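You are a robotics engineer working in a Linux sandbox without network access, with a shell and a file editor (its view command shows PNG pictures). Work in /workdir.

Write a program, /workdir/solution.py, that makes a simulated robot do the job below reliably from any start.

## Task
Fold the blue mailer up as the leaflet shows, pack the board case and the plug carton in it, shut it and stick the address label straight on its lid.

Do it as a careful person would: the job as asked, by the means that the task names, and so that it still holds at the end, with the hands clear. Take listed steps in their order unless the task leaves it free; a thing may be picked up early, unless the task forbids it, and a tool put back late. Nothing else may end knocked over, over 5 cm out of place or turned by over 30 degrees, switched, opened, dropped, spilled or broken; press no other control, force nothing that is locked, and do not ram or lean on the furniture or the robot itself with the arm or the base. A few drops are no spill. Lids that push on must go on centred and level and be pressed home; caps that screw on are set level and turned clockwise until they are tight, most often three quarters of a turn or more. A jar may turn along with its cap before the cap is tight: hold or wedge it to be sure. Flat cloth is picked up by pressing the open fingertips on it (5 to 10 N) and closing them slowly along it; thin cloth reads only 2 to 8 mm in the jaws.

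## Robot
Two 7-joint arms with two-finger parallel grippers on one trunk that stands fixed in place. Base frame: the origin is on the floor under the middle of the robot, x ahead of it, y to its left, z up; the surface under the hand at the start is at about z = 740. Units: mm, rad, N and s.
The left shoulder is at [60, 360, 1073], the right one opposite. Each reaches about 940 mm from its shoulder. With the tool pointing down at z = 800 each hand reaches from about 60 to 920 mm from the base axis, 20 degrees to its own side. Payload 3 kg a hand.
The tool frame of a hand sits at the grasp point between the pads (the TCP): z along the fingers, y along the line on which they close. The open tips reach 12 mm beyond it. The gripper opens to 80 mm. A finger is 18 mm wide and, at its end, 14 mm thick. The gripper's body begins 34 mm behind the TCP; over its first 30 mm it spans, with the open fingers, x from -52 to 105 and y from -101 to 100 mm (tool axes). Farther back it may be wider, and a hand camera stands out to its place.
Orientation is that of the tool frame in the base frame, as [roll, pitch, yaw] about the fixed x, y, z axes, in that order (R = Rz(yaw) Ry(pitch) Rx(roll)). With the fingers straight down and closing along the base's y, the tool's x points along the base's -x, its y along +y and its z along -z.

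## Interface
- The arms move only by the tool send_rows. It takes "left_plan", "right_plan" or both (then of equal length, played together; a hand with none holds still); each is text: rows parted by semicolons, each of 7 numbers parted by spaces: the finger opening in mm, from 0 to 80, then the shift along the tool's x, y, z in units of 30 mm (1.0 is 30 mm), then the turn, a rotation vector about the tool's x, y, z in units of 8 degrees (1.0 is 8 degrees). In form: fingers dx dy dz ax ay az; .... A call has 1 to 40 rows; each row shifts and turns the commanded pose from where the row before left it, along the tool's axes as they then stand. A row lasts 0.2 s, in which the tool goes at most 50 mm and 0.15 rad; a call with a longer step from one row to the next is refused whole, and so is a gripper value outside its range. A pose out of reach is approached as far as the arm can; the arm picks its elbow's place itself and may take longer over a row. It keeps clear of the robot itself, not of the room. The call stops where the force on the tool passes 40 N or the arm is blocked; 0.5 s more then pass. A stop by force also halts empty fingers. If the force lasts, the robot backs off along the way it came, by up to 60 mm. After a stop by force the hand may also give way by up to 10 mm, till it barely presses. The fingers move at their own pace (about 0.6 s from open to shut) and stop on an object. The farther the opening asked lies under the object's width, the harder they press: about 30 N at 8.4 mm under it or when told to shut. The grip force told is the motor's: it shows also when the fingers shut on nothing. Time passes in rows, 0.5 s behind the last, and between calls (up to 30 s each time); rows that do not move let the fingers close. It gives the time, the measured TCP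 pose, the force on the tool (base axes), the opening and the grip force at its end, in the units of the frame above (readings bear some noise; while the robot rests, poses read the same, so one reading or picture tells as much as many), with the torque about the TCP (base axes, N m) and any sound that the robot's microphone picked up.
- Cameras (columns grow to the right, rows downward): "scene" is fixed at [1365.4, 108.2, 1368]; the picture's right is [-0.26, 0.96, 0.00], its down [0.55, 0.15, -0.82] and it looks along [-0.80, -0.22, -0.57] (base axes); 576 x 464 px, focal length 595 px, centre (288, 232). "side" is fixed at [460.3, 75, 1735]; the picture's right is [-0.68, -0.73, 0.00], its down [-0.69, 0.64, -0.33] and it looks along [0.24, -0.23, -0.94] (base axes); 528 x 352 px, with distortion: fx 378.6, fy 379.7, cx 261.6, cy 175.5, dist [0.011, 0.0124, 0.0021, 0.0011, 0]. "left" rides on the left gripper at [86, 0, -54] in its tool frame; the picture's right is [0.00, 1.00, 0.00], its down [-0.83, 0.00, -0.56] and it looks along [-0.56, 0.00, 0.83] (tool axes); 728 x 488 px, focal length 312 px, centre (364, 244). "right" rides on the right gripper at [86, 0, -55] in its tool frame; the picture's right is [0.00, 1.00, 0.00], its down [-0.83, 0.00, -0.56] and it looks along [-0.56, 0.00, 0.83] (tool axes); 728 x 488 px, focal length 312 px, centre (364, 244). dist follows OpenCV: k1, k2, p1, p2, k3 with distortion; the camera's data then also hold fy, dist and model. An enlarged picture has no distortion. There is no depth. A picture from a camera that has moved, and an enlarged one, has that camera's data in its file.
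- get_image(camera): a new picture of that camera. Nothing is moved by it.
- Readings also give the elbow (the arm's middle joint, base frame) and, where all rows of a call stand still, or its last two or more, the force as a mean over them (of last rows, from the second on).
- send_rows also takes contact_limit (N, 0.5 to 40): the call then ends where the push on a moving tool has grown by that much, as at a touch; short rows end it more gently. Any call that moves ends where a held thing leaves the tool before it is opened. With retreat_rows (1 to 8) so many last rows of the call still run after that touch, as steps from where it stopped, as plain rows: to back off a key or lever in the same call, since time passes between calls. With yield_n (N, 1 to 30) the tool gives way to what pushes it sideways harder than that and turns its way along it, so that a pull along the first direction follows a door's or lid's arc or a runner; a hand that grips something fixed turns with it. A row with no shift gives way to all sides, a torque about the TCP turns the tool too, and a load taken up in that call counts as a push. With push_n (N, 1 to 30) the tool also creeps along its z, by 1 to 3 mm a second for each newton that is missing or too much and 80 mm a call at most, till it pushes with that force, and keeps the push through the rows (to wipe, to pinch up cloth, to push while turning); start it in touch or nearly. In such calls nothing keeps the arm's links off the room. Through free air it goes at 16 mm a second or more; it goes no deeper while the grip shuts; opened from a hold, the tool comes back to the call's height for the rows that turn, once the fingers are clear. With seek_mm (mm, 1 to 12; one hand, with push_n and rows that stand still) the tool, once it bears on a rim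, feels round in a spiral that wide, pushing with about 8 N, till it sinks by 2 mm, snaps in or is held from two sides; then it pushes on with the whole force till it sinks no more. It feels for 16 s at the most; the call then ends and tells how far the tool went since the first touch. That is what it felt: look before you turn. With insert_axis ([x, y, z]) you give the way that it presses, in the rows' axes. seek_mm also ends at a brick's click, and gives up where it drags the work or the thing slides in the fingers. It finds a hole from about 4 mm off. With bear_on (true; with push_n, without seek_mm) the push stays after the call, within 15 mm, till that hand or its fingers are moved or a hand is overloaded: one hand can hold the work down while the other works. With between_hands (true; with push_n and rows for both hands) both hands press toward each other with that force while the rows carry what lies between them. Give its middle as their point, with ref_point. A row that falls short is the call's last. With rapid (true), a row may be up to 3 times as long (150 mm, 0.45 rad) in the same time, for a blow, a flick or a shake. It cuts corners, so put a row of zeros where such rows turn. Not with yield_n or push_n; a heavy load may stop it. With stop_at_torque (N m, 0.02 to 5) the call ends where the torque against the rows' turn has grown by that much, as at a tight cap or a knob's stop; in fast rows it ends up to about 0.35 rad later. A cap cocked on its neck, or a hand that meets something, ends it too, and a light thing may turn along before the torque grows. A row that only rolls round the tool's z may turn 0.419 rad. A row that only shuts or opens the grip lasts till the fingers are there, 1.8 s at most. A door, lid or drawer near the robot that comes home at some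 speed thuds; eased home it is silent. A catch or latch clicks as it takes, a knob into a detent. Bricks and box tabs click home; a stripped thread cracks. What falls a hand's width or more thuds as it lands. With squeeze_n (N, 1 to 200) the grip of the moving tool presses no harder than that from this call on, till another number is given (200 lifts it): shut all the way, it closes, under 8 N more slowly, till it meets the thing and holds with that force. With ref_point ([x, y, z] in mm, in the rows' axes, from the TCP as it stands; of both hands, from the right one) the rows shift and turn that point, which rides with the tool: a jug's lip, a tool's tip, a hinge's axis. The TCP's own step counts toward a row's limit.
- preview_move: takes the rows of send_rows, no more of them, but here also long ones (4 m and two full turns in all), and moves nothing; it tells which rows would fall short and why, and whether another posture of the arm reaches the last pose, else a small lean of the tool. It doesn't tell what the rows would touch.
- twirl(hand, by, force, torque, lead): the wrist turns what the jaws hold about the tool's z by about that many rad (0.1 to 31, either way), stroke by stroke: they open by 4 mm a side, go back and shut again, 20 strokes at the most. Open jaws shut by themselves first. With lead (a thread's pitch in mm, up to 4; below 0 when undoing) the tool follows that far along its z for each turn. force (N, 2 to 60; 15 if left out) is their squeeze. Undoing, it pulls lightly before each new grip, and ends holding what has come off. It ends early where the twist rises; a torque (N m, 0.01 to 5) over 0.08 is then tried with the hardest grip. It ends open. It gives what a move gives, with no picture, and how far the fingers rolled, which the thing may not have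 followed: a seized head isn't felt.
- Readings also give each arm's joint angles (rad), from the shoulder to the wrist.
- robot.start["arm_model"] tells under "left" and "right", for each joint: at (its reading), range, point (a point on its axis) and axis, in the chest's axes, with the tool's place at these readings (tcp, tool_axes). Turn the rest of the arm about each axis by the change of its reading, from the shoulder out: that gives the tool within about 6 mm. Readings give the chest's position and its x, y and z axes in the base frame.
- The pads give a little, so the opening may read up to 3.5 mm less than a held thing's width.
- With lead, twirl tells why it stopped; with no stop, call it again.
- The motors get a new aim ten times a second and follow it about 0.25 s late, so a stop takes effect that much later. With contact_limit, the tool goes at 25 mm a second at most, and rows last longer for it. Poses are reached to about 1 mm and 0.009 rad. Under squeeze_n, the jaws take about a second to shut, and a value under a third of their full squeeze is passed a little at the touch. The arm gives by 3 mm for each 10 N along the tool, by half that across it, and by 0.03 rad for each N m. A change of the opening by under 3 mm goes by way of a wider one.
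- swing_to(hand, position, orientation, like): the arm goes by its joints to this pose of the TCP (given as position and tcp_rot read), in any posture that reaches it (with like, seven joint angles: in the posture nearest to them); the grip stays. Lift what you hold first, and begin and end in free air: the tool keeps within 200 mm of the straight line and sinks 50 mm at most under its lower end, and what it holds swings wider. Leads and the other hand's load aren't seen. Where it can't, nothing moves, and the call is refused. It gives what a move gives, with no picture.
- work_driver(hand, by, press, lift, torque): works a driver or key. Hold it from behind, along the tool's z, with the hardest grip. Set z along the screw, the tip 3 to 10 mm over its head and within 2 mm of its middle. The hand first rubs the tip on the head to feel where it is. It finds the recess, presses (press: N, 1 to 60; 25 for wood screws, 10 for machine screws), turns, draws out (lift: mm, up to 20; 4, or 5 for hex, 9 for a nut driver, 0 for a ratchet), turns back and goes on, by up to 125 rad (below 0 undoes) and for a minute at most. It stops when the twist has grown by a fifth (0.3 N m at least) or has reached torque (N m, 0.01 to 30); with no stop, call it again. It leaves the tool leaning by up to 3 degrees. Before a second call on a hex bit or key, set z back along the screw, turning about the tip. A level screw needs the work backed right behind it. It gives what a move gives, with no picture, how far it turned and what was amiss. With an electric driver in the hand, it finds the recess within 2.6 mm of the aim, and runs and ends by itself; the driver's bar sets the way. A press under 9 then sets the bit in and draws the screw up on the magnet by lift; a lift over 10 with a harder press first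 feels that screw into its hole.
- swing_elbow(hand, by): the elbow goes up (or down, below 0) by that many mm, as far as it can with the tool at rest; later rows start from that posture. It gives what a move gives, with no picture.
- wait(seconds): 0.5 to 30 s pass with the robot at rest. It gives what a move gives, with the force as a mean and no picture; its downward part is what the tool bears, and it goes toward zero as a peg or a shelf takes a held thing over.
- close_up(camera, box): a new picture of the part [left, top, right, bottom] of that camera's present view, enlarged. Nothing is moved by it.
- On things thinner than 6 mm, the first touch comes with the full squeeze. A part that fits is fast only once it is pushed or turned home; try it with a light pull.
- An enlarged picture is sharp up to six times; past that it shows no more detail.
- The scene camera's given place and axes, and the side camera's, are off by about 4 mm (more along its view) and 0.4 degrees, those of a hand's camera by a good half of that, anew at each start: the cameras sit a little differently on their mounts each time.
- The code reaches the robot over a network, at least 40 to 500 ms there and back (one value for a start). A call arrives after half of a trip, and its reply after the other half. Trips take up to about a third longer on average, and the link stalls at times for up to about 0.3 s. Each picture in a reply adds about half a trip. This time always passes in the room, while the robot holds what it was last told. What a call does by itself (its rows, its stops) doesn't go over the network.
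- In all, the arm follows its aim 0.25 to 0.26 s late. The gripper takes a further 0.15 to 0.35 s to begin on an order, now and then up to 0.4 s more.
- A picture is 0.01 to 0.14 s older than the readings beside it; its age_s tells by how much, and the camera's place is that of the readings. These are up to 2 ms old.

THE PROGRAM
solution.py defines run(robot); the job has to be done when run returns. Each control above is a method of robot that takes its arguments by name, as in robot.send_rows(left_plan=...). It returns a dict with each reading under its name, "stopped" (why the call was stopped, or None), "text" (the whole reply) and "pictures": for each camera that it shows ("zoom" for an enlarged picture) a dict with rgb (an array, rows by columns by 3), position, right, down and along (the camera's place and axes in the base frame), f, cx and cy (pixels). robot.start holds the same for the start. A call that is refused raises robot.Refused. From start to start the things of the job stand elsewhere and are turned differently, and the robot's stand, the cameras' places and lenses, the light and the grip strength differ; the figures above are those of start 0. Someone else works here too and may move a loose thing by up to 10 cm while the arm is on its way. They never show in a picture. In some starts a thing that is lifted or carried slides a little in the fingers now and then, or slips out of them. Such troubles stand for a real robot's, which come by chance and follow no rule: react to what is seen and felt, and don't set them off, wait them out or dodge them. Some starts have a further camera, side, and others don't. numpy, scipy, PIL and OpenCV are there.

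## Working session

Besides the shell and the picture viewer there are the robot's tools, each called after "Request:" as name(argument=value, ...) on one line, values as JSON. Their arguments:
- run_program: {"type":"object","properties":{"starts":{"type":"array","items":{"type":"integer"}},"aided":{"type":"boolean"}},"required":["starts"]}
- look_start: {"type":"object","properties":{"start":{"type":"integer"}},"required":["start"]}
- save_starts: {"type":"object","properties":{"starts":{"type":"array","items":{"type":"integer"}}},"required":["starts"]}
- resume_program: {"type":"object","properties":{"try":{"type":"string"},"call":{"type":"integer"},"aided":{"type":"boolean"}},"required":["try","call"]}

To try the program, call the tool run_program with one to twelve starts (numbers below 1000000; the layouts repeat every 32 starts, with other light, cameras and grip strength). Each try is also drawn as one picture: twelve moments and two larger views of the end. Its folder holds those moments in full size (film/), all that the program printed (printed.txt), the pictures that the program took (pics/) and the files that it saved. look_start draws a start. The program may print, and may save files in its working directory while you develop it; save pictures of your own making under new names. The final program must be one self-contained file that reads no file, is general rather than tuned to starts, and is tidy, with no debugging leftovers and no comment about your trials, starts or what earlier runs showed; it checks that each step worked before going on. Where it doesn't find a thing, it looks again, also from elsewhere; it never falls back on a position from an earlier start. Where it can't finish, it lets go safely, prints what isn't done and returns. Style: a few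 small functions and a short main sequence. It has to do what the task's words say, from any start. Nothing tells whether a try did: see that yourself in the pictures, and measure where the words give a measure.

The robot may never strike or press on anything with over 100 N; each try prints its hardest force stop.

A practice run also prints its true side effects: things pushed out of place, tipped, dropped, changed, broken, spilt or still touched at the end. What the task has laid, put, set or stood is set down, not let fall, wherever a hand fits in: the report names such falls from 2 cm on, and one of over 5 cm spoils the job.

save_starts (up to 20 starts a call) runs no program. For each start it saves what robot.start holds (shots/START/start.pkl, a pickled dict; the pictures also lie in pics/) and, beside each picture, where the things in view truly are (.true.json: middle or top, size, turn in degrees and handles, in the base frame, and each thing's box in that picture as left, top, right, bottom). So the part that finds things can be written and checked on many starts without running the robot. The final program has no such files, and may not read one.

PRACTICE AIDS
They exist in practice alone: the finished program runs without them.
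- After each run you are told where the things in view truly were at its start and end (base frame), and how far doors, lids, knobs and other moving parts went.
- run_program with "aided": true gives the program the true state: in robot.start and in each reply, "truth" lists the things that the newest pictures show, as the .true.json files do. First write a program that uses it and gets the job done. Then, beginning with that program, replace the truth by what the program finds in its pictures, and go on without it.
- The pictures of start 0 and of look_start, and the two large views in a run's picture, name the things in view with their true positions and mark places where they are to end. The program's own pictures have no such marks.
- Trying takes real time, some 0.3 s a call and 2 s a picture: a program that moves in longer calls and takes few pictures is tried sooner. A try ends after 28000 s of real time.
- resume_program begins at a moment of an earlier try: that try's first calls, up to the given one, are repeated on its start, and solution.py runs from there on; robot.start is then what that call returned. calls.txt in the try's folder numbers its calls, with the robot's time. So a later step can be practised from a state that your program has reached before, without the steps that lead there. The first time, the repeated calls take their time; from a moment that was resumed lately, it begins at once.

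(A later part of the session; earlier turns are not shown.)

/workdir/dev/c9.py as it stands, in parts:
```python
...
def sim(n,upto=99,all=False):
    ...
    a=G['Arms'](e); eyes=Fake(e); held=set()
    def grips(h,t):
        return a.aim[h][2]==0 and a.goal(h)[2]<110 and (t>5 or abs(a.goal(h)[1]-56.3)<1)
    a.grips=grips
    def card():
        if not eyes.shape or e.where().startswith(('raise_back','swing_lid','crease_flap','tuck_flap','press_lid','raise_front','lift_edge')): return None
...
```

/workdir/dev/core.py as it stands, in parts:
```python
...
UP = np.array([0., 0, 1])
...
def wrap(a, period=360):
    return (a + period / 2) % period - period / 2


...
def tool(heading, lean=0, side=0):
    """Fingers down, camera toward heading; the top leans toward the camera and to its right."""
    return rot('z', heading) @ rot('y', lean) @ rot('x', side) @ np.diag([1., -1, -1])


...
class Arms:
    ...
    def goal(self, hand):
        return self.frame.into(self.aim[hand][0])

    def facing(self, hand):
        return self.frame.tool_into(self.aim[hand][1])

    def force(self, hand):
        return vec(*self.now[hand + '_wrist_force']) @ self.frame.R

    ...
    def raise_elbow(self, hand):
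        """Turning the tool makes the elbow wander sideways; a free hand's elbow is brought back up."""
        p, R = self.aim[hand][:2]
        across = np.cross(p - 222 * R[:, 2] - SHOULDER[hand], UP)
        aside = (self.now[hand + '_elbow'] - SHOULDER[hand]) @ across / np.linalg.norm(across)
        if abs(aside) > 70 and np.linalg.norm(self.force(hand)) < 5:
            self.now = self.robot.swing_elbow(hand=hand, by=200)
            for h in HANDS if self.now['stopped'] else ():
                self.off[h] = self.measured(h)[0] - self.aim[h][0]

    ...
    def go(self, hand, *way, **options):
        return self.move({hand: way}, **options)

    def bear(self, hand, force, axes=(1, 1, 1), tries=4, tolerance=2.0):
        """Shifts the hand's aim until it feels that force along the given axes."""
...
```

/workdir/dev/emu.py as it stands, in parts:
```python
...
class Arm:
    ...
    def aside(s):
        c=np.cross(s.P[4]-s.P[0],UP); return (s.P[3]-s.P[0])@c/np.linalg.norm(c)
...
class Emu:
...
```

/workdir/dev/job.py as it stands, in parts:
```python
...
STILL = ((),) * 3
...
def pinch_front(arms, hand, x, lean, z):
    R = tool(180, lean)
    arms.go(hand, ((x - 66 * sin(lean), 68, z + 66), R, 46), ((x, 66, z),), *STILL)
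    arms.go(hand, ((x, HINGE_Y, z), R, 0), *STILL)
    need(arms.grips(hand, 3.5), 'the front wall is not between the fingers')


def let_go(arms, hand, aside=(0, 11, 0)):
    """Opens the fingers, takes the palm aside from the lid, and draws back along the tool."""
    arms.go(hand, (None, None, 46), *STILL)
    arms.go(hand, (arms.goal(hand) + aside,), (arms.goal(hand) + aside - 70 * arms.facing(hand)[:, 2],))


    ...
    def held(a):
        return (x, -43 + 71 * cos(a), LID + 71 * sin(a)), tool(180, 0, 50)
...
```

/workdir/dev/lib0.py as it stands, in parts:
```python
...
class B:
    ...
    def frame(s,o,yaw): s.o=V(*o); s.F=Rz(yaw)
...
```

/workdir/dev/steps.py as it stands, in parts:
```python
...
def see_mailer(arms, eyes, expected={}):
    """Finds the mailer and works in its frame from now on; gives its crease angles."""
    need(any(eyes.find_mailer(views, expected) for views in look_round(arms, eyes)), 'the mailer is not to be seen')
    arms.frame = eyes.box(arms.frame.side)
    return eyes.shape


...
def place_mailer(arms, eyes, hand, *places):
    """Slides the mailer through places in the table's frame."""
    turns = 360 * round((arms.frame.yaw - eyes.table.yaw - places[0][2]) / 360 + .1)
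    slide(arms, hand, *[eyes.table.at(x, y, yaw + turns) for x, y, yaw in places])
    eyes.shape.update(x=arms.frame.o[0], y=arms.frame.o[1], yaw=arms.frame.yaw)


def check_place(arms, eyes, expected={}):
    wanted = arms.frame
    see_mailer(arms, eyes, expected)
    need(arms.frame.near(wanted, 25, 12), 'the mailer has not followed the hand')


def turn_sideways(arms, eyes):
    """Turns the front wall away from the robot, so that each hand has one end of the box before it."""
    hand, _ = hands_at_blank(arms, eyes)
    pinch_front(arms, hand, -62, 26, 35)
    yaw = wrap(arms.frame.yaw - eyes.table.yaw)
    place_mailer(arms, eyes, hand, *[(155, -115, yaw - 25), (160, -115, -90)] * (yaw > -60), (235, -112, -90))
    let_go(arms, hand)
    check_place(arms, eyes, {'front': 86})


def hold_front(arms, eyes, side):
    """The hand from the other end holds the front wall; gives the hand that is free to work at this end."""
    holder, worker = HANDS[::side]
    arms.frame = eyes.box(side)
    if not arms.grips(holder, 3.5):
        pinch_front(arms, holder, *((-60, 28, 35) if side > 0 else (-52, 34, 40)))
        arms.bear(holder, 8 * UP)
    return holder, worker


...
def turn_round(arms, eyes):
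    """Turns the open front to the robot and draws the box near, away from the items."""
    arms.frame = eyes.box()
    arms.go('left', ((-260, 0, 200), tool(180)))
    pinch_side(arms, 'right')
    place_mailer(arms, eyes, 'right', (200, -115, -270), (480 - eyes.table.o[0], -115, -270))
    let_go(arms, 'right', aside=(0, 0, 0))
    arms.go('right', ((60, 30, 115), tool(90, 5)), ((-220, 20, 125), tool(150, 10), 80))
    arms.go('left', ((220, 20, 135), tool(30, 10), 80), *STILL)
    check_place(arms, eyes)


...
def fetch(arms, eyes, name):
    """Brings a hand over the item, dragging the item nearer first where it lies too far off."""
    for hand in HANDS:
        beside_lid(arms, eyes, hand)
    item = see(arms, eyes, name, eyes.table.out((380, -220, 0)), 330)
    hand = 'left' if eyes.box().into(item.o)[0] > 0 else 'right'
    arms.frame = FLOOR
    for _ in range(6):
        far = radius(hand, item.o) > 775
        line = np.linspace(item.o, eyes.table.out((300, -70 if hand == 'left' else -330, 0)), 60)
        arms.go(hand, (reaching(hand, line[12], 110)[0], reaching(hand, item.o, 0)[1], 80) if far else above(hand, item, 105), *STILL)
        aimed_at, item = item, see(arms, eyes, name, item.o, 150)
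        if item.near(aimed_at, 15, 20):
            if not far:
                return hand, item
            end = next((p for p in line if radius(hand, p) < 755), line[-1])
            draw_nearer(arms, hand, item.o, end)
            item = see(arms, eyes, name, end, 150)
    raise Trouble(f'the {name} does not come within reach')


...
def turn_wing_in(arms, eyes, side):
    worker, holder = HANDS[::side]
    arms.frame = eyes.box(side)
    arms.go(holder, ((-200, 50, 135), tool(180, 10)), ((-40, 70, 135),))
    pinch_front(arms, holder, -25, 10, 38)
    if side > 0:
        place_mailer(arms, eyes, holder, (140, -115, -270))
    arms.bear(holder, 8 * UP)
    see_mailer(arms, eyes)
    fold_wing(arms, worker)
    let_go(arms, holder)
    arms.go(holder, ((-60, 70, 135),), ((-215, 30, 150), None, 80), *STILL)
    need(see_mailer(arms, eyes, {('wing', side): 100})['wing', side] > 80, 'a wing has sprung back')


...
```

```bash
cd /workdir/dev && export OMP_NUM_THREADS=1 OPENBLAS_NUM_THREADS=1 && cat > c10.py <<'E'
from c9 import *
np.set_printoptions(precision=1,suppress=True,linewidth=200)
lo,hi=int(sys.argv[3]),int(sys.argv[4]); o1,o2=Emu.send_rows,Emu.swing_elbow
def show(s,t):
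    if lo<=s.calls<=hi: print(s.calls,t,*[f'{h[0]}{(a.p+12*a.R[:,2]-(0,0,740)).round().astype(int)} q{a.q} as{a.aside():.0f}' for h,a in s.arm.items()])
def sr(s,**k): r=o1(s,**k); show(s,sys._getframe(3).f_code.co_name); return r
def se(s,**k): r=o2(s,**k); show(s,'elbow'); return r
Emu.send_rows,Emu.swing_elbow=sr,se
sim(int(sys.argv[1]),int(sys.argv[2]))
E
python3 c10.py 0 4 36 48 | cut -c1-200; cd ..; ./lg 0 'pinch_front|slide|let_go' 200 052 | head -12
```

```text
36 go l[423 -55   2] q[ 0.5  0.6  0.4  2.3  0.5 -0.1  0.6] as-63 r[600 -49  22] q[ 0.3  0.7  0.2  2.   0.6  0.5 -1.8] as29
37 go l[423 -55   2] q[ 0.5  0.6  0.4  2.3  0.5 -0.1  0.6] as-63 r[600 -48  19] q[ 0.3  0.7  0.2  2.   0.6  0.5 -1.8] as27
38 go l[423 -55   2] q[ 0.5  0.6  0.4  2.3  0.5 -0.1  0.6] as-63 r[600 -47  16] q[ 0.3  0.7  0.2  1.9  0.6  0.5 -1.8] as27
39 go l[423 -55   2] q[ 0.5  0.6  0.4  2.3  0.5 -0.1  0.6] as-63 r[ 631 -243  270] q[ 0.   0.2  0.2  2.  -0.   1.  -1.5] as7
40 go l[440   1 120] q[ 0.8  0.3 -0.1  2.3  0.   0.6  0.9] as6 r[ 631 -243  270] q[ 0.   0.2  0.2  2.  -0.   1.  -1.5] as7
41 go l[547  13  35] q[ 1.1  0.6 -0.5  2.2 -0.6  0.1  1.5] as77 r[ 631 -243  270] q[ 0.   0.2  0.2  2.  -0.   1.  -1.5] as7
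42 go l[549   4  35] q[ 1.1  0.7 -0.5  2.1 -0.6  0.1  1.5] as74 r[ 631 -243  270] q[ 0.   0.2  0.2  2.  -0.   1.  -1.5] as7
43 go l[531  76  35] q[ 1.1  0.6 -0.7  2.3 -0.9 -0.3  1.3] as109 r[ 631 -243  270] q[ 0.   0.2  0.2  2.  -0.   1.  -1.5] as7
44 go l[615  77  32] q[ 0.1  1.   0.3  1.4 -2.9 -0.6  1.8] as-40 r[ 631 -243  270] q[ 0.   0.2  0.2  2.  -0.   1.  -1.5] as7
45 go l[616  69  29] q[ 0.1  1.   0.3  1.3 -2.9 -0.6  1.6] as-43 r[ 631 -243  270] q[ 0.   0.2  0.2  2.  -0.   1.  -1.5] as7
46 go l[670  75  26] q[ 0.1  1.1  0.3  1.2 -2.9 -0.6  1.6] as-34 r[ 631 -243  270] q[ 0.   0.2  0.2  2.  -0.   1.  -1.5] as7
47 go l[670  75  26] q[ 0.1  1.1  0.3  1.2 -2.9 -0.6  1.6] as-34 r[ 631 -243  270] q[ 0.   0.2  0.2  2.  -0.   1.  -1.5] as7
48 go l[678 102  82] q[-0.   1.   0.3  1.3 -2.9 -0.6  1.6] as-40 r[ 631 -243  270] q[ 0.   0.2  0.2  2.  -0.   1.  -1.5] as7
== 0 t189 calls 48
[]
  fold_front sr<lift_edge: arms=35(cam/wrist#17)
  fold_front sr<raise_front: arms=8(wrist/wrist#25) table=-1(l.palm#25)
  fold_back sr<raise_back: arms=40(palm/palm#39) cardh=-15(r.cam#32)
  turn_sideways sr<slide: reach=-83(l#46) joint=0(lq5#44)
  turn_sideways sr<let_go: reach=-96(l#48) joint=0(lq5#48) card=-1(l.l7#48) cardh=-19(l.palm#48)
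#75 pinch_front t177 L[-64.9 60.8 33.8] g40 f[-0.2 0.2 0. ] B=94 M[621,-42,741]/8/0  
#76 pinch_front t178 L[-65.8 58.4 35. ] g3 f[-0. 1.4 1.2] B=92 F=90 M[619,-40,742]/8/0  
#77 slide t182 L[-69.4 57.9 36. ] g3 f[0.3 0.2 0.5] M[571,8,742]/-17/1  
#78 slide t187 L[-79.4 42. 35.9] g3 f[0.7 0.9 0.5] q[-0.4 0.9 0.7 2. -0.7 0.4 -0.6] B=87 M[579,10,742]/-79/0  
#79 raise_elbow<slide elbow left t189 [-0.4  0.9  0.7  2.  -0.7  0.4 -0.6] -> [ 0.2  0.6  0.2  2.   0.4  0.3 -1.3] 
#80 slide t191 L[-69.9 59.7 41.4] g6 f[2.3 1.7 7.3] B=93 F=88 M[601,-1,745]/-75/2  the left forearm leant on something, up to 21 N
#81 slide t195 L[-59.5 52. 40.6] g4 f[22.6 -10.8 -0.8] B=95 F=85 L=3 M[651,0,745]/-87/2 wr=-3  the left forearm leant on something, up to 33 N | 
#82 let_go t198 L[-57.9 52.3 41.4] g36 f[-1.2 0.6 0.1] L=1 M[652,-1,742]/-87/0 wr=-1  the left forearm leant on something, up to 32 N | 
#83 let_go t200 L[-90.6 55.5 104.6] g36 f[0.2 0.1 0.3]   
#88 pinch_front t203 L[-59.1 57. 38.7] g40 f[0.6 -0.4 -0.4] M[652,-1,741]/-87/0  
#89 pinch_front t205 L[-59.3 55.4 38.1] g3 f[0. 0.6 0.9] B=92 F=90 M[651,-1,742]/-87/0  
#146 let_go t327 L[-58.8 55.6 37.7] g36 f[0.2 0.1 0.2] M[652,1,741]/-87/0  
```

```bash
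cd /workdir/dev && export OMP_NUM_THREADS=1 OPENBLAS_NUM_THREADS=1 && python3 c10.py 0 2 1 29 | cut -c1-200 | awk 'NR%2==1'; cd ..; ./lg 0 'raise_front|elbow' 230 052 | head -16
```

```text
1 survey l[636  38 200] q[ 0.5  0.3  0.1  2.  -0.4  0.5  0.7] as-5 r[ 617 -221  200] q[ 0.1  0.1  0.2  2.4 -0.4  0.3  0.6] as6
3 elbow l[685  20 170] q[ 0.   0.6  0.5  1.7  0.   0.7 -1.1] as-57 r[ 668 -210  170] q[-0.4  0.4  0.6  2.   0.1  0.6 -1.3] as64
5 elbow l[652  99  60] q[ 0.4  0.7 -0.   1.8  0.1  0.6  0.5] as6 r[ 611 -118   60] q[-0.1  0.6  0.5  2.1  0.2  0.5 -1.7] as69
7 go l[652  99   1] q[ 0.4  0.8 -0.   1.8  0.1  0.5  0.5] as5 r[ 611 -118   12] q[-0.1  0.7  0.5  2.   0.2  0.4 -1.7] as75
9 go l[652  99  -1] q[ 0.4  0.8 -0.   1.8  0.1  0.5  0.5] as5 r[ 611 -118   12] q[-0.1  0.7  0.5  2.   0.2  0.4 -1.7] as75
11 go l[652  99   1] q[ 0.4  0.8 -0.   1.8  0.1  0.5  0.5] as5 r[ 611 -118   12] q[-0.1  0.7  0.5  2.   0.2  0.4 -1.7] as75
13 go l[653  93   1] q[ 0.5  0.8 -0.   1.8  0.1  0.6  0.5] as5 r[ 611 -118    0] q[-0.1  0.8  0.4  2.   0.2  0.4 -1.7] as76
15 go l[652  99   1] q[ 0.4  0.8 -0.   1.8  0.1  0.5  0.5] as5 r[ 611 -118    0] q[-0.1  0.8  0.4  2.   0.2  0.4 -1.7] as76
17 go l[677 -59 152] q[0.3 0.7 0.3 1.7 0.4 0.5 0.3] as-36 r[ 611 -118    0] q[-0.1  0.8  0.4  2.   0.2  0.4 -1.7] as76
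19 raise_front l[656  69  42] q[-0.   0.8  0.5  1.9  0.7  0.3 -0.3] as-75 r[627 -33  56] q[ 0.2  0.7  0.3  1.9  0.1  0.5 -1.3] as48
21 go l[656  70  30] q[-0.   0.8  0.5  1.9  0.7  0.3 -0.3] as-78 r[627 -29  -2] q[ 0.2  0.8  0.3  1.8  0.   0.5 -1.4] as50
23 go l[656  70  30] q[-0.   0.8  0.5  1.9  0.7  0.3 -0.3] as-78 r[634 -72  12] q[ 0.2  0.8  0.2  1.8 -0.   0.5 -1.3] as35
25 go l[668  -5  12] q[ 0.1  0.9  0.4  1.7  0.7  0.3 -0.1] as-70 r[634 -72  -3] q[ 0.2  0.8  0.2  1.8 -0.   0.5 -1.3] as35
27 go l[653  90  90] q[-0.1  0.6  0.5  2.   0.7  0.4 -0.2] as-66 r[634 -72  -3] q[ 0.2  0.8  0.2  1.8 -0.   0.5 -1.3] as35
== 0 t106 calls 28
  fold_front sr<lift_edge: arms=35(cam/wrist#17)
#12 raise_elbow elbow left t11 [-0.1  0.6  0.6  1.8 -0.2  0.6 -0.7] -> [ 0.   0.6  0.5  1.8 -0.   0.6 -0.8] 
#19 raise_elbow<crease_back elbow right t20 [-0.2  0.8  0.5  2.   0.1  0.4 -1.6] -> [ 0.2  0.7  0.1  2.   0.7  0.5 -2. ] 
#35 raise_front t54 L[55.2 103.1 43.9] g0 f[-0.7 0.4 0.7] R[9.5 7.3 56.4] g76 f[-0.2 0.3 1.1]   
#36 raise_front t58 L[54. 107. 29.4] g0 f[2. 1.7 -4.7] R[10.6 11.5 15.3] g76 f[-2.7 0. 11.3] B=33 F=21 M[620,-43,751]/8/10  
#37 press<raise_front t60 fl[-1 1 -3] R[11.1 12.6 5.1] g76 f[-3.5 1.6 14.1] F=44 M[620,-42,741]/8/0  
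#39 raise_front t66 L[55.5 107. 30.3] g0 f[0. 0.3 -0.3] fr[-3 2 17]   
#40 raise_front t69 R[9.3 -33.1 13.4] g76 f[0.4 -0.4 -0.5] M[620,-42,742]/8/0  
#41 press<raise_front t71 R[10.6 -32.9 4.2] g76 f[-7.1 -3.4 14.3] B=31 M[621,-42,741]/8/0  
#45 raise_front t82 L[55.3 31.3 21.5] g0 f[-4.4 7.6 16.4] fr[0 -2 17] q[-0.2 1.1 0.7 1.8 -0.1 0.2 0.4] F=143 Ol=0 Or=0 efl=-16 efr=-16  
#46 raise_front t82 L[55.4 31.1 21.3] g0 f[-5. 9.7 17.1] fr[0 -2 15] q[-0.2 1.1 0.7 1.8 -0.1 0.2 0.4] efl=-18 efr=-18  
#47 raise_front wait  M[621,-43,741]/8/0 efl=-21 efr=-21
#48 raise_front t106 L[51.2 126.7 89.9] g0 f[0.7 -0.4 -0.3] fr[0 -1 18] q[-0.5 0.8 0.9 2. -0. 0.3 0.3] F=86 efl=-9 efr=-9  
#49 raise_elbow<raise_front elbow left t108 [-0.5  0.8  0.9  2.  -0.   0.3  0.3] -> [-0.   0.6  0.4  2.   0.8  0.4 -0.3] 
#50 raise_front t111 R[0.3 -201.1 261.2] g76 f[-0.3 0.8 0.8] M[621,-43,742]/8/0  
#79 raise_elbow<slide elbow left t189 [-0.4  0.9  0.7  2.  -0.7  0.4 -0.6] -> [ 0.2  0.6  0.2  2.   0.4  0.3 -1.3] 
#175 raise_elbow<fold_ears elbow left t368 [-0.1  0.8  0.5  1.9  0.3  0.5 -2.5] -> [-0.1  0.8  0.4  1.9  0.4  0.5 -2.6] 
```

```bash
cd /workdir/dev && export OMP_NUM_THREADS=1 OPENBLAS_NUM_THREADS=1 && python3 - <<'E'
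s=open('steps.py').read()
def sub(a,b):
    global s
    assert a in s,a; s=s.replace(a,b)
sub("""    pinch_front(arms, hand, -62, 26, 35)
    yaw = wrap(arms.frame.yaw - eyes.table.yaw)
    place_mailer(arms, eyes, hand, *[(155, -115, yaw - 25), (160, -115, -90)] * (yaw > -60), (235, -112, -90))
""","""    pinch_front(arms, hand, -66, 15, 35)
    yaw = wrap(arms.frame.yaw - eyes.table.yaw)
    place_mailer(arms, eyes, hand, *[(155, -115, yaw - 25), (160, -115, -60)] * (yaw > -35), (200, -113, -72))
""")
sub("""        arms.bear(holder, 8 * UP)
    return""","""        if side > 0:
            place_mailer(arms, eyes, holder, (235, -112, -90))
        arms.bear(holder, 8 * UP)
        see_mailer(arms, eyes)
    return""")
open('steps.py','w').write(s)
s=open('c9.py').read()
s=s.replace("SKIP={","SKIP={('raise_front','arms'),('raise_front','table'),('lift_edge','arms'),('raise_back','arms')}|{")
open('c9.py','w').write(s)
E
(python3 c9.py 0 > /tmp/a0 & python3 c9.py 9 > /tmp/a1; wait; cat /tmp/a0 /tmp/a1) | cut -c1-200 | grep -v "^{" | head -80
```

```text
== 0 t1042 calls 357
['r', 'r']
  turn_sideways let_go: card=-1(l.wrist#49)
  turn_ears_in1 pinch_front<hold_front: card=-2(l.wrist#52)
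  turn_ears_in1 slide<place_mailer: card=-4(l.wrist#54)
  turn_ears_in1 fold_ears: arms=26(cam/palm#66) card=4(r.wrist#66)
  roll_side1 raise_side: card=10(l.wrist#75)
  roll_side1 straddle: arms=26(cam/palm#82)
  roll_side1 lock_side<lock: arms=9(wrist/wrist#84)
  turn_ears_in-1 fold_ears: arms=27(palm/cam#120) card=15(l.wrist#121)
  roll_side-1 straddle: arms=25(wrist/wrist#136)
  roll_side-1 lock_side<lock: arms=10(wrist/wrist#138)
  turn_round turn_round<sim: reach=-350(r#173) jump=-72(rq7#173) arms=-47(wrist/l6#173) joint=2(rq4#173) cardh=3(r.cam#173)
  turn_round slide<place_mailer: reach=-186(r#170) jump=-59(rq5#167) arms=-52(palm/l6#170) joint=0(rq2#167)
  turn_round let_go: reach=-198(r#172) arms=-27(palm/l6#172) joint=2(rq4#172) cardh=3(r.palm#172)
  pack54 beside_lid<fetch: reach=-307(r#176) jump=-56(rq5#176) joint=2(rq4#176)
  pack54 fetch: reach=-156(r#177) joint=2(rq4#177)
  pack54 draw_nearer<draw: reach=-63(r#185) jump=-148(rq5#179) joint=0(rq2#179)
  pack54 take<take: reach=-34(r#190) joint=0(rq2#188)
  pack54 put_in: reach=-353(r#210) joint=0(rq2#196)
  pack54 pack<sim: reach=-337(r#212) joint=2(rq4#212)
  pack40 beside_lid<fetch: reach=-282(r#214) joint=2(rq4#214)
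  pack40 fetch: reach=-156(r#215) joint=2(rq4#215)
  pack40 draw_nearer<draw: reach=-84(r#221) jump=-119(rq5#217) joint=2(rq4#217)
  pack40 take<take: reach=-53(r#228) joint=2(rq4#225)
  pack40 put_in: reach=-313(r#229) jump=-117(rq5#233) arms=-82(wrist/wrist#229) joint=2(rq4#229)
  pack40 pack<sim: reach=-335(r#242) jump=-57(rq5#242) arms=-82(fore/wrist#242) joint=2(rq4#242) cardh=-5(r.cam#242)
  turn_wing_in1 turn_wing_in<sim: reach=-367(r#243) jump=-67(rq5#243) arms=-40(fore/wrist#243) joint=2(rq4#243) cardh=-10(r.palm#261)
  turn_wing_in1 pinch_front: reach=-276(r#244) jump=-113(rq3#244) arms=-74(wrist/wrist#244) joint=2(rq4#244) cardh=-19(r.palm#244)
  turn_wing_in1 slide<place_mailer: reach=-259(r#246) arms=-61(wrist/wrist#246) joint=2(rq4#246) cardh=-8(r.palm#246)
  turn_wing_in1 fold_wing: arms=-35(palm/cam#257)
  turn_wing_in1 let_go: reach=-228(r#260) jump=-69(rq3#260) joint=2(rq4#260) cardh=-17(r.palm#260)
  turn_wing_in-1 fold_wing: reach=-252(r#266) jump=-111(rq5#265) joint=2(rq4#265)
  shut_lid shut_lid<sim: reach=-229(r#278) jump=-83(rq5#278) joint=2(rq4#278)
  shut_lid swing_lid: reach=-285(r#283) arms=31(palm/palm#283) joint=2(rq4#281)
  shut_lid crease_flap: reach=-305(r#292) arms=38(palm/palm#284) joint=2(rq4#284)
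  shut_lid tuck_flap: reach=-289(r#302) joint=2(rq4#293)
  shut_lid press_lid: reach=-291(r#303) arms=25(wrist/wrist#311) joint=2(rq4#303)
  stick_label stick_label<sim: reach=-338(r#313) joint=2(rq4#313)
  stick_label peel_label<peel: reach=-337(r#315) joint=2(rq4#315)
  stick_label lay_label: reach=-434(r#332) jump=-60(rq3#334) arms=-9(fore/fore#334) joint=2(rq4#322)
== 9 t994 calls 335
['r', 'l']
  turn_ears_in1 slide<place_mailer: card=13(l.wrist#54)
  turn_ears_in1 fold_ears: arms=26(cam/palm#66) card=6(r.wrist#66)
  roll_side1 raise_side: joint=1(rq7#74) card=11(l.wrist#76)
  roll_side1 straddle: arms=12(wrist/wrist#83)
  roll_side1 lock_side<lock: arms=-2(wrist/wrist#85)
  turn_ears_in-1 fold_ears: arms=27(palm/cam#120) card=14(l.wrist#121)
  roll_side-1 straddle: arms=26(palm/cam#136)
  roll_side-1 lock_side<lock: arms=16(wrist/wrist#138)
  turn_round slide<place_mailer: arms=37(cam/l6#170) joint=1(rq7#168) card=-22(r.wrist#170)
  pack40 draw_nearer<draw: card=-31(l.wrist#207)
  pack40 take<take: card=-33(l.wrist#211)
  shut_lid crease_flap: arms=21(wrist/wrist#274)
  stick_label lay_label: arms=37(cam/palm#306)
```

```bash
cd /workdir/dev && export OMP_NUM_THREADS=1 OPENBLAS_NUM_THREADS=1 && python3 c10.py 0 9 160 172 | cut -c1-200 | head -13; python3 c10.py 0 5 47 56 | cut -c1-200 | head -10; cd ..; for s in 0 2 7; do ./lg $s 'turn_round' 200 052 | head -12; done
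```

```text
160 go l[705 178 150] q[ 0.1  0.7  0.2  1.4  0.1  1.3 -2.5] as-16 r[ 725 -162  150] q[ 0.1  0.7  0.1  1.5  0.3  1.1 -2. ] as13
161 go l[655 268 200] q[ 0.3  0.3 -0.1  2.   0.   0.8 -1.4] as8 r[ 725 -162  150] q[ 0.1  0.7  0.1  1.5  0.3  1.1 -2. ] as13
162 go l[655 268 200] q[ 0.3  0.3 -0.1  2.   0.   0.8 -1.4] as8 r[675 -81  42] q[ 0.2  0.9  0.2  1.4 -0.1  1.1 -2.7] as25
163 go l[655 268 200] q[ 0.3  0.3 -0.1  2.   0.   0.8 -1.4] as8 r[675 -81  42] q[ 0.2  0.9  0.2  1.4 -0.1  1.1 -2.7] as25
164 go l[655 268 200] q[ 0.3  0.3 -0.1  2.   0.   0.8 -1.4] as8 r[730 -18  42] q[ 0.5  1.4 -0.1  0.5 -0.1  1.5 -3.2] as0
165 go l[655 268 200] q[ 0.3  0.3 -0.1  2.   0.   0.8 -1.4] as8 r[730  -8  42] q[ 0.6  1.4 -0.2  0.4  0.   1.5 -1.2] as1
166 go l[655 268 200] q[ 0.3  0.3 -0.1  2.   0.   0.8 -1.4] as8 r[729   2  42] q[ 0.6  1.4 -0.2  0.4  0.   1.5  0.9] as2
167 go l[655 268 200] q[ 0.3  0.3 -0.1  2.   0.   0.8 -1.4] as8 r[716  46  42] q[ 0.7  1.7 -1.8  0.1  1.5  1.6  1.9] as60
168 go l[655 268 200] q[ 0.3  0.3 -0.1  2.   0.   0.8 -1.4] as8 r[664 154  30] q[ 0.8  1.7 -1.8  0.1  1.6  1.4  0.8] as60
169 go l[655 268 200] q[ 0.3  0.3 -0.1  2.   0.   0.8 -1.4] as8 r[664 154  30] q[ 0.8  1.7 -1.8  0.1  1.6  1.4  0.8] as60
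170 go l[655 268 200] q[ 0.3  0.3 -0.1  2.   0.   0.8 -1.4] as8 r[549 209  25] q[ 1.   1.7 -1.6  0.1  1.4  1.6  0.8] as61
171 go l[655 268 200] q[ 0.3  0.3 -0.1  2.   0.   0.8 -1.4] as8 r[549 209  25] q[ 1.   1.7 -1.6  0.1  1.4  1.6  0.8] as61
172 go l[655 268 200] q[ 0.3  0.3 -0.1  2.   0.   0.8 -1.4] as8 r[531 218 111] q[ 1.   1.6 -1.7  0.1  1.4  1.8  0.8] as61
47 elbow l[653  87  35] q[-0.   0.7  0.4  1.9 -0.2  0.4 -0.8] as-65 r[ 631 -243  270] q[ 0.   0.2  0.2  2.  -0.   1.  -1.5] as7
48 go l[653  87  35] q[-0.   0.7  0.4  1.9 -0.2  0.4 -0.8] as-65 r[ 631 -243  270] q[ 0.   0.2  0.2  2.  -0.   1.  -1.5] as7
49 go l[658 108 103] q[-0.1  0.6  0.5  2.  -0.1  0.5 -0.9] as-64 r[ 631 -243  270] q[ 0.   0.2  0.2  2.  -0.   1.  -1.5] as7
50 go l[664  84  35] q[-0.2  0.8  0.6  2.  -0.   0.2 -1.1] as-103 r[ 631 -243  270] q[ 0.   0.2  0.2  2.  -0.   1.  -1.5] as7
51 elbow l[664  84  35] q[-0.1  0.8  0.5  2.   0.3  0.2 -1.3] as-87 r[ 631 -243  270] q[ 0.   0.2  0.2  2.  -0.   1.  -1.5] as7
52 go l[655  82  35] q[-0.1  0.8  0.5  2.   0.3  0.2 -1.3] as-89 r[ 631 -243  270] q[ 0.   0.2  0.2  2.  -0.   1.  -1.5] as7
53 elbow l[655  82  35] q[-0.1  0.8  0.5  2.   0.3  0.2 -1.3] as-89 r[ 631 -243  270] q[ 0.   0.2  0.2  2.  -0.   1.  -1.5] as7
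54 go l[711  68  35] q[-0.1  0.9  0.5  1.6  0.1  0.5 -1.5] as-80 r[ 631 -243  270] q[ 0.   0.2  0.2  2.  -0.   1.  -1.5] as7
55 elbow l[711  68  35] q[ 0.   0.9  0.4  1.6  0.4  0.6 -1.6] as-55 r[ 631 -243  270] q[ 0.   0.2  0.2  2.  -0.   1.  -1.5] as7
56 go l[711  68  35] q[ 0.   0.9  0.4  1.6  0.4  0.6 -1.6] as-55 r[ 541 -110   40] q[ 0.   0.6  0.3  2.2  0.8  0.6 -2. ] as47
#226 turn_round t477 R[89.5 16. 43.2] g36 f[-0.4 0.5 -0.2]   
#227 turn_round t479 R[89.5 16. 43.1] g9 f[0.9 -0.2 -0.9] M[652,4,742]/-87/0  
#228 slide<turn_round t485 R[-44.6 63.2 43. ] g9 f[-0.4 -0.2 0.6] M[640,-1,742]/-165/0  
#229 slide<turn_round t490 R[71.8 50.1 43.1] g10 f[-1.4 1.2 4.7] M[621,1,741]/114/0  
#230 slide<turn_round t493 R[87.8 20.3 42.9] g9 f[-1.3 3.3 6.3] q[1.4 1. -0.7 1.7 0.7 0.5 0.4] M[616,2,741]/90/0  
#231 slide<turn_round t498 R[87.2 18.1 43.3] g9 f[0.2 -1.5 3.2] q[1.7 0.8 -0.7 2.1 0.7 0.4 0.5] M[478,2,742]/90/0  
#233 let_go<turn_round t502 R[86.8 19.1 42.9] g36 f[0.1 0.3 -0.9] M[477,1,741]/90/0  
#234 let_go<turn_round t503 R[85.3 38. 106.6] g36 f[0.7 -0.3 -1.2]   
#222 turn_round t430 R[90.2 19.2 41.9] g36 f[-0.1 -0.5 0.6]   
#223 turn_round t432 R[90.3 19.2 41.9] g9 f[0.4 0.9 0.3]   
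#224 slide<turn_round t437 R[-48.2 61.3 43.1] g9 f[-0.2 0.6 0.3] M[573,-1,743]/-165/0  
#225 slide<turn_round t443 R[71.4 49.7 42.9] g9 f[0.8 0.3 0. ] M[556,2,742]/114/0  
#227 slide<turn_round t447 R[89.4 20.3 42.9] g9 f[1.7 0.1 0.4] M[551,4,742]/90/0  
#228 slide<turn_round t450 R[88.8 20.5 43.5] g9 f[-0.5 -0.4 0.1] M[479,4,742]/90/0  
#229 let_go<turn_round t452 R[88.8 20.5 43.5] g36 f[0.2 -0.4 -0.1] M[479,4,741]/90/0  
#230 let_go<turn_round t452 R[88.4 40.1 109.5] g36 f[-0.7 -0.9 0.3]   
#224 turn_round t430 R[88.9 20.4 43. ] g36 f[-0.7 0. 0.4]   
#225 turn_round t431 R[88.9 20.4 42.9] g10 f[-0.2 -0.6 -0.8] M[593,-54,742]/-90/0  
#226 slide<turn_round t437 R[-44.7 63.7 42.8] g10 f[-1.5 1.3 3.1] M[584,-51,741]/-167/0  
#227 slide<turn_round t442 R[72.4 50.3 42.4] g10 f[0. 1.9 3.9] M[570,-49,741]/114/0  
#229 slide<turn_round t446 R[89.8 20.7 42.6] g10 f[-2.5 1.3 4.1] M[565,-48,741]/90/0  
#231 slide<turn_round t450 R[88.2 20.4 42.7] g10 f[0.6 0.5 -0.6] M[480,-49,742]/90/0  
#232 let_go<turn_round t452 R[88.2 20.4 42.7] g36 f[-0.9 -0.3 0.4] M[480,-49,741]/90/0  
#233 let_go<turn_round t453 R[89. 38.6 108.4] g36 f[-0.4 1. 0.4]   
```

```bash
cd /workdir/dev && export OMP_NUM_THREADS=1 OPENBLAS_NUM_THREADS=1 && python3 - <<'E'
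def edit(f,*pairs):
    s=open(f).read()
    for a,b in pairs:
        assert a in s,a; s=s.replace(a,b)
    open(f,'w').write(s)
edit('steps.py',("""    pinch_front(arms, hand, -66, 15, 35)
""","""    pinch_front(arms, hand, -68, 18, 34)
"""),("(160, -115, -60)] * (yaw > -35), (200, -113, -72))","(160, -115, -90)] * (yaw > -65), (235, -112, -90))"),
("""        if side > 0:
            place_mailer(arms, eyes, holder, (235, -112, -90))
        arms.bear(holder, 8 * UP)
        see_mailer(arms, eyes)
""","""        arms.bear(holder, 8 * UP)
"""),("/ 360 + .1)","/ 360 - .1)"))
edit('core.py',("np.linalg.norm(self.force(hand)) < 5:","np.linalg.norm(self.force(hand)) < 5 and not 1.5 < self.width(hand) < 13:"))
edit('c9.py',("""    def grips(h,t):
        return a.aim[h][2]==0 and a.goal(h)[2]<110 and (t>5 or abs(a.goal(h)[1]-56.3)<1)
    a.grips=grips
""","""    held={}
    def width(h):
        if a.aim[h][2]: held.pop(h,0); return a.aim[h][2]
        f=sys._getframe(2)
        if f.f_code.co_name in('pinch_front','pinch_side'): held[h]=3.5 if f.f_code.co_name[-1]=='t' else 10
        return held.get(h,0)
    a.width=width; g0=a.grips; a.grips=lambda h,t:t>30 or abs(width(h)-t)<2
"""))
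E
cat > ed.py <<'E'
def edit(f,*pairs):
    f='/workdir/dev/'+f; s=open(f).read()
    for a,b in pairs:
        assert a in s,a; s=s.replace(a,b)
    open(f,'w').write(s)
E
sed -i "s/SKIP={/SKIP={(w,'arms') for w in('fold_ears','straddle','lock_side')}|{/" c9.py
(python3 c9.py 0 1 2 > /tmp/a0 & python3 c9.py 9 7 12 > /tmp/a1; wait; cat /tmp/a0 /tmp/a1) | cut -c1-200 | grep -v "^{" | head -80
```

```text
== 0 t1033 calls 362
['r', 'r']
  turn_sideways slide<place_mailer: card=6(l.wrist#46)
  turn_sideways let_go: card=-14(l.wrist#48)
  turn_ears_in1 pinch_front<hold_front: card=-5(l.wrist#51)
  turn_ears_in1 fold_ears: card=4(r.wrist#62)
  roll_side1 raise_side: card=6(l.wrist#71)
  roll_side1 let_go: card=13(l.wrist#101)
  turn_ears_in-1 fold_ears: card=14(l.wrist#114)
  stick_label lay_label: arms=37(cam/palm#335)
== 1 t953 calls 328
['r', 'r']
  turn_sideways let_go: card=-14(l.wrist#46)
  turn_ears_in1 pinch_front<hold_front: card=-0(l.wrist#50)
  turn_ears_in1 fold_ears: card=5(r.wrist#61)
  roll_side1 raise_side: joint=4(rq7#68) card=13(l.wrist#70)
  turn_ears_in-1 fold_ears: card=14(l.wrist#111)
  stick_label lay_label: arms=37(cam/palm#301)
== 2 t995 calls 338
['r', 'l']
  turn_sideways let_go: card=-14(l.wrist#49)
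  turn_ears_in1 pinch_front<hold_front: card=-1(l.wrist#51)
  turn_ears_in1 fold_ears: card=4(r.wrist#64)
  roll_side1 raise_side: card=13(l.wrist#73)
  turn_ears_in-1 fold_ears: card=14(l.wrist#114)
  pack40 take<take: card=15(l.fore#216)
  shut_lid crease_flap: label=6(r.palm#274)
  stick_label lay_label: arms=37(cam/palm#309)
== 9 t968 calls 328
['r', 'l']
  turn_sideways let_go: card=-12(l.wrist#47)
  turn_ears_in1 pinch_front<hold_front: card=-5(l.wrist#50)
  turn_ears_in1 fold_ears: card=6(r.wrist#61)
  roll_side1 raise_side: joint=1(rq7#68) card=4(l.wrist#70)
  roll_side1 let_go: card=10(l.wrist#100)
  turn_ears_in-1 fold_ears: card=14(l.wrist#116)
  pack40 fetch: card=13(l.wrist#194)
  pack40 draw_nearer<draw: card=-29(l.wrist#201)
  pack40 take<take: card=-35(l.wrist#205)
  shut_lid crease_flap: arms=21(wrist/wrist#269)
  shut_lid tuck_flap: arms=20(wrist/wrist#278)
  shut_lid press_lid: jump=-95(rq5#280)
  stick_label lay_label: arms=37(cam/palm#301)
== 7 t971 calls 331
['r', 'l']
  turn_sideways let_go: card=-14(l.wrist#46)
  turn_ears_in1 pinch_front<hold_front: card=-3(l.wrist#50)
  turn_ears_in1 fold_ears: card=5(r.wrist#61)
  roll_side1 raise_side: joint=1(rq7#68) card=8(l.wrist#70)
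  roll_side1 let_go: card=15(l.wrist#100)
  turn_ears_in-1 fold_ears: card=14(l.wrist#116)
  pack40 draw_nearer<draw: card=-7(l.wrist#200)
  pack40 take<take: card=-12(l.fore#205)
  shut_lid crease_flap: arms=22(wrist/wrist#267) joint=9(rq6#268)
  shut_lid tuck_flap: arms=12(wrist/wrist#275) joint=9(rq6#269)
  shut_lid press_lid: reach=-57(r#287) joint=0(rq5#280)
  stick_label stick_label<sim: reach=-155(r#288) joint=0(rq5#288)
  stick_label peel_label<peel: reach=-142(r#290) joint=0(rq5#290) feeder=-27(r.fing#294)
  stick_label lay_label: reach=-156(r#309) arms=-19(fore/wrist#308) joint=0(rq5#298)
  stick_label rub_label: arms=3(palm/cam#331)
== 12 t983 calls 331
['r', 'r']
  turn_sideways let_go: card=-14(l.wrist#49)
  turn_ears_in1 pinch_front<hold_front: card=-1(l.wrist#51)
  turn_ears_in1 fold_ears: card=4(r.wrist#64)
  roll_side1 raise_side: card=13(l.wrist#73)
  turn_ears_in-1 fold_ears: card=14(l.wrist#114)
  stick_label lay_label: arms=37(cam/palm#304)
```

```bash
cd /workdir && grep -h -o "^#[0-9]* [a-z_<]* .*leant.*" runs/052_start*/log.txt | sed 's/ t[0-9].*the \(left\|right\)/ \1/' | cut -c1-110 | head -20; cd dev; export OMP_NUM_THREADS=1 OPENBLAS_NUM_THREADS=1 && python3 - <<'E'
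from ed import edit
edit('steps.py',("(480 - eyes.table.o[0], -115, -270)","(75, -115, -270)"),
("(140, -115, -270)","(560 - eyes.table.o[0], -115, -270)"),
("> 775","> 785"),("< 755","< 770"),("(300, -70 if hand == 'left' else -330, 0)","(300, -50 if hand == 'left' else -330, 0)"),
("""    let_go(arms, hand)
    check_place(arms, eyes, {'front': 86})""","""    let_go(arms, hand, tool(180, 32))
    check_place(arms, eyes, {'front': 86})"""),
("let_go(arms, 'right', aside=(0, 0, 0))","let_go(arms, 'right')"))
edit('job.py',('''def let_go(arms, hand, aside=(0, 11, 0)):
    """Opens the fingers, takes the palm aside from the lid, and draws back along the tool."""
    arms.go(hand, (None, None, 46), *STILL)
    arms.go(hand, (arms.goal(hand) + aside,), (arms.goal(hand) + aside - 70 * arms.facing(hand)[:, 2],))
''','''def let_go(arms, hand, facing=None):
    """Opens the fingers, takes the palm forward from the lid, and draws back along the tool."""
    p, R = arms.goal(hand) + (0, 11, 0), arms.facing(hand) if facing is None else facing
    arms.go(hand, (None, None, 46), *STILL)
    arms.go(hand, (p, R), (p - 70 * R[:, 2],))
'''))
E
(python3 c9.py 0 25 4 > /tmp/a0 & python3 c9.py 9 7 17 > /tmp/a1; wait; cat /tmp/a0 /tmp/a1) | cut -c1-200 | grep -v "^{" | grep -v "fold_ears: card" | head -80
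```

```text
#80 slide<job left forearm leant on something, up to 21 N
#81 slide<job left forearm leant on something, up to 33 N | hardest press of base, trunk or arm so far: 33 N
#82 let_go<job left forearm leant on something, up to 32 N | hardest press of base, trunk or arm so far: 33 N
#77 slide<job left forearm leant on something, up to 17 N | hardest press of base, trunk or arm so far: 42 N |
#78 slide<job left forearm leant on something, up to 35 N | hardest press of base, trunk or arm so far: 42 N |
#79 let_go<job left forearm leant on something, up to 23 N | hardest press of base, trunk or arm so far: 42 N 
#78 slide<job left forearm leant on something, up to 28 N
#79 let_go<job left forearm leant on something, up to 20 N
#265 draw_nearer<job right forearm leant on something, up to 36 N | hardest press of base, trunk or arm so far
#266 draw_nearer<job right forearm leant on something, up to 7 N | hardest press of base, trunk or arm so far:
#267 draw_nearer<job right forearm leant on something, up to 21 N | hardest press of base, trunk or arm so far
#268 draw_nearer<job right forearm leant on something, up to 20 N | hardest press of base, trunk or arm so far
#269 bear<draw_nearer right forearm leant on something, up to 23 N | hardest press of base, trunk or arm so fa
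#270 bear<draw_nearer right forearm leant on something, up to 29 N | hardest press of base, trunk or arm so fa
#271 bear<draw_nearer right forearm leant on something, up to 34 N | hardest press of base, trunk or arm so fa
#272 bear<draw_nearer right forearm leant on something, up to 40 N | hardest press of base, trunk or arm so fa
#274 bear<draw_nearer right forearm leant on something, up to 40 N | hardest press of base, trunk or arm so fa
#275 draw_nearer<job right forearm leant on something, up to 39 N | hardest press of base, trunk or arm so far
== 0 t1022 calls 356
['r', 'r']
  turn_sideways slide<place_mailer: card=6(l.wrist#46)
  turn_sideways let_go: card=-14(l.wrist#48)
  turn_ears_in1 pinch_front<hold_front: card=-2(l.wrist#52)
  roll_side1 raise_side: card=11(l.wrist#72)
  stick_label lay_label: arms=37(cam/palm#329)
== 25 t1033 calls 370
['r', 'l']
  fold_front crease_back: arms=38(cam/wrist#18)
  turn_sideways let_go: card=-12(l.wrist#48)
  turn_ears_in1 pinch_front<hold_front: card=-5(l.wrist#52)
  turn_ears_in1 fold_ears: feeder=10(r.fing#55) card=5(r.wrist#63)
  roll_side1 raise_side: joint=1(rq7#70) card=5(l.wrist#72)
  roll_side1 let_go: card=11(l.wrist#102)
  pack54 fetch: joint=3(rq1#175)
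  pack54 take<take: joint=0(rq1#177)
  pack54 put_in: joint=0(rq1#192) feeder=-1(r.palm#200)
  pack40 beside_lid<fetch: jump=-64(rq5#209)
  pack40 draw_nearer<draw: reach=-15(l#215) jump=-48(lq4#214) joint=12(lq2#214)
  turn_wing_in1 turn_wing_in<sim: joint=7(rq4#249)
  turn_wing_in1 pinch_front: feeder=5(r.cam#251) label=4(r.cam#250)
  turn_wing_in1 slide<place_mailer: feeder=5(r.cam#252) label=4(r.cam#252) cardh=3(r.palm#252)
  shut_lid crease_flap: arms=18(wrist/wrist#306)
  stick_label lay_label: arms=37(cam/palm#342)
== 4 t959 calls 324
['r', 'l']
  turn_sideways let_go: card=-14(l.wrist#46)
  turn_ears_in1 pinch_front<hold_front: card=-1(l.wrist#50)
  turn_ears_in1 fold_ears: feeder=12(r.fing#52) card=4(r.wrist#61)
  roll_side1 raise_side: card=13(l.wrist#70)
  pack54 put_in: feeder=-2(r.palm#186)
  turn_wing_in1 pinch_front: feeder=5(r.cam#219) label=4(r.cam#219)
  turn_wing_in1 slide<place_mailer: feeder=5(r.cam#221) label=4(r.cam#221) cardh=3(r.palm#221)
  stick_label lay_label: arms=37(cam/palm#296)
== 9 t1048 calls 382
['r', 'l']
  turn_sideways let_go: card=-11(l.wrist#46)
  turn_ears_in1 pinch_front<hold_front: card=-5(l.wrist#50)
  roll_side1 raise_side: joint=1(rq7#68) card=5(l.wrist#70)
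  roll_side1 let_go: card=12(l.wrist#100)
  turn_round turn_round<sim: joint=10(rq4#168)
  pack54 beside_lid<fetch: jump=-50(rq3#171)
  pack54 fetch: joint=5(rq1#173)
  pack54 take<take: joint=0(rq1#177)
  pack54 pack<sim: jump=-51(rq3#204)
  turn_wing_in1 turn_wing_in<sim: joint=8(rq4#236)
  turn_wing_in1 pinch_front: jump=-94(rq5#238) joint=6(rq1#238)
  turn_wing_in1 slide<place_mailer: joint=9(rq1#242) cardh=3(r.palm#242)
  turn_wing_in1 let_go: joint=5(rq1#256)
  turn_wing_in-1 fold_wing: joint=0(rq3#272)
  shut_lid shut_lid<sim: joint=0(rq1#276)
  shut_lid swing_lid: jump=-95(rq5#281) joint=0(rq1#279)
  shut_lid crease_flap: joint=0(rq1#283)
  shut_lid tuck_flap: joint=0(rq1#319)
  shut_lid press_lid: joint=0(rq1#329)
  stick_label peel_label<peel: joint=6(rq1#344)
  stick_label lay_label: arms=37(cam/palm#354) joint=1(rq1#352)
== 7 t968 calls 329
['r', 'l']
  turn_sideways let_go: card=-14(l.wrist#46)
  turn_ears_in1 pinch_front<hold_front: card=-3(l.wrist#50)
  roll_side1 raise_side: joint=1(rq7#68) card=9(l.wrist#70)
  pack40 beside_lid<fetch: jump=-63(rq5#192)
  turn_wing_in1 slide<place_mailer: cardh=4(r.palm#226)
  shut_lid crease_flap: arms=38(wrist/wrist#272)
  stick_label lay_label: arms=37(cam/palm#301)
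== 17 t1074 calls 391
['r', 'l']
  turn_sideways let_go: card=-14(l.wrist#46)
  turn_ears_in1 pinch_front<hold_front: card=-3(l.wrist#50)
  turn_ears_in1 fold_ears: feeder=11(r.fing#53) card=6(r.wrist#61)
  roll_side1 raise_side: joint=0(rq7#68) card=9(l.wrist#70)
  pack54 fetch: joint=0(rq1#187)
  pack54 draw_nearer<draw: joint=0(rq1#179)
  pack54 take<take: joint=0(rq1#191)
  pack54 put_in: jump=-54(rq3#199) feeder=8(r.palm#215)
  pack40 beside_lid<fetch: jump=-63(rq5#223)
  turn_wing_in1 turn_wing_in<sim: joint=8(rq4#253)
  turn_wing_in1 pinch_front: feeder=8(r.cam#255) label=4(r.cam#254)
```

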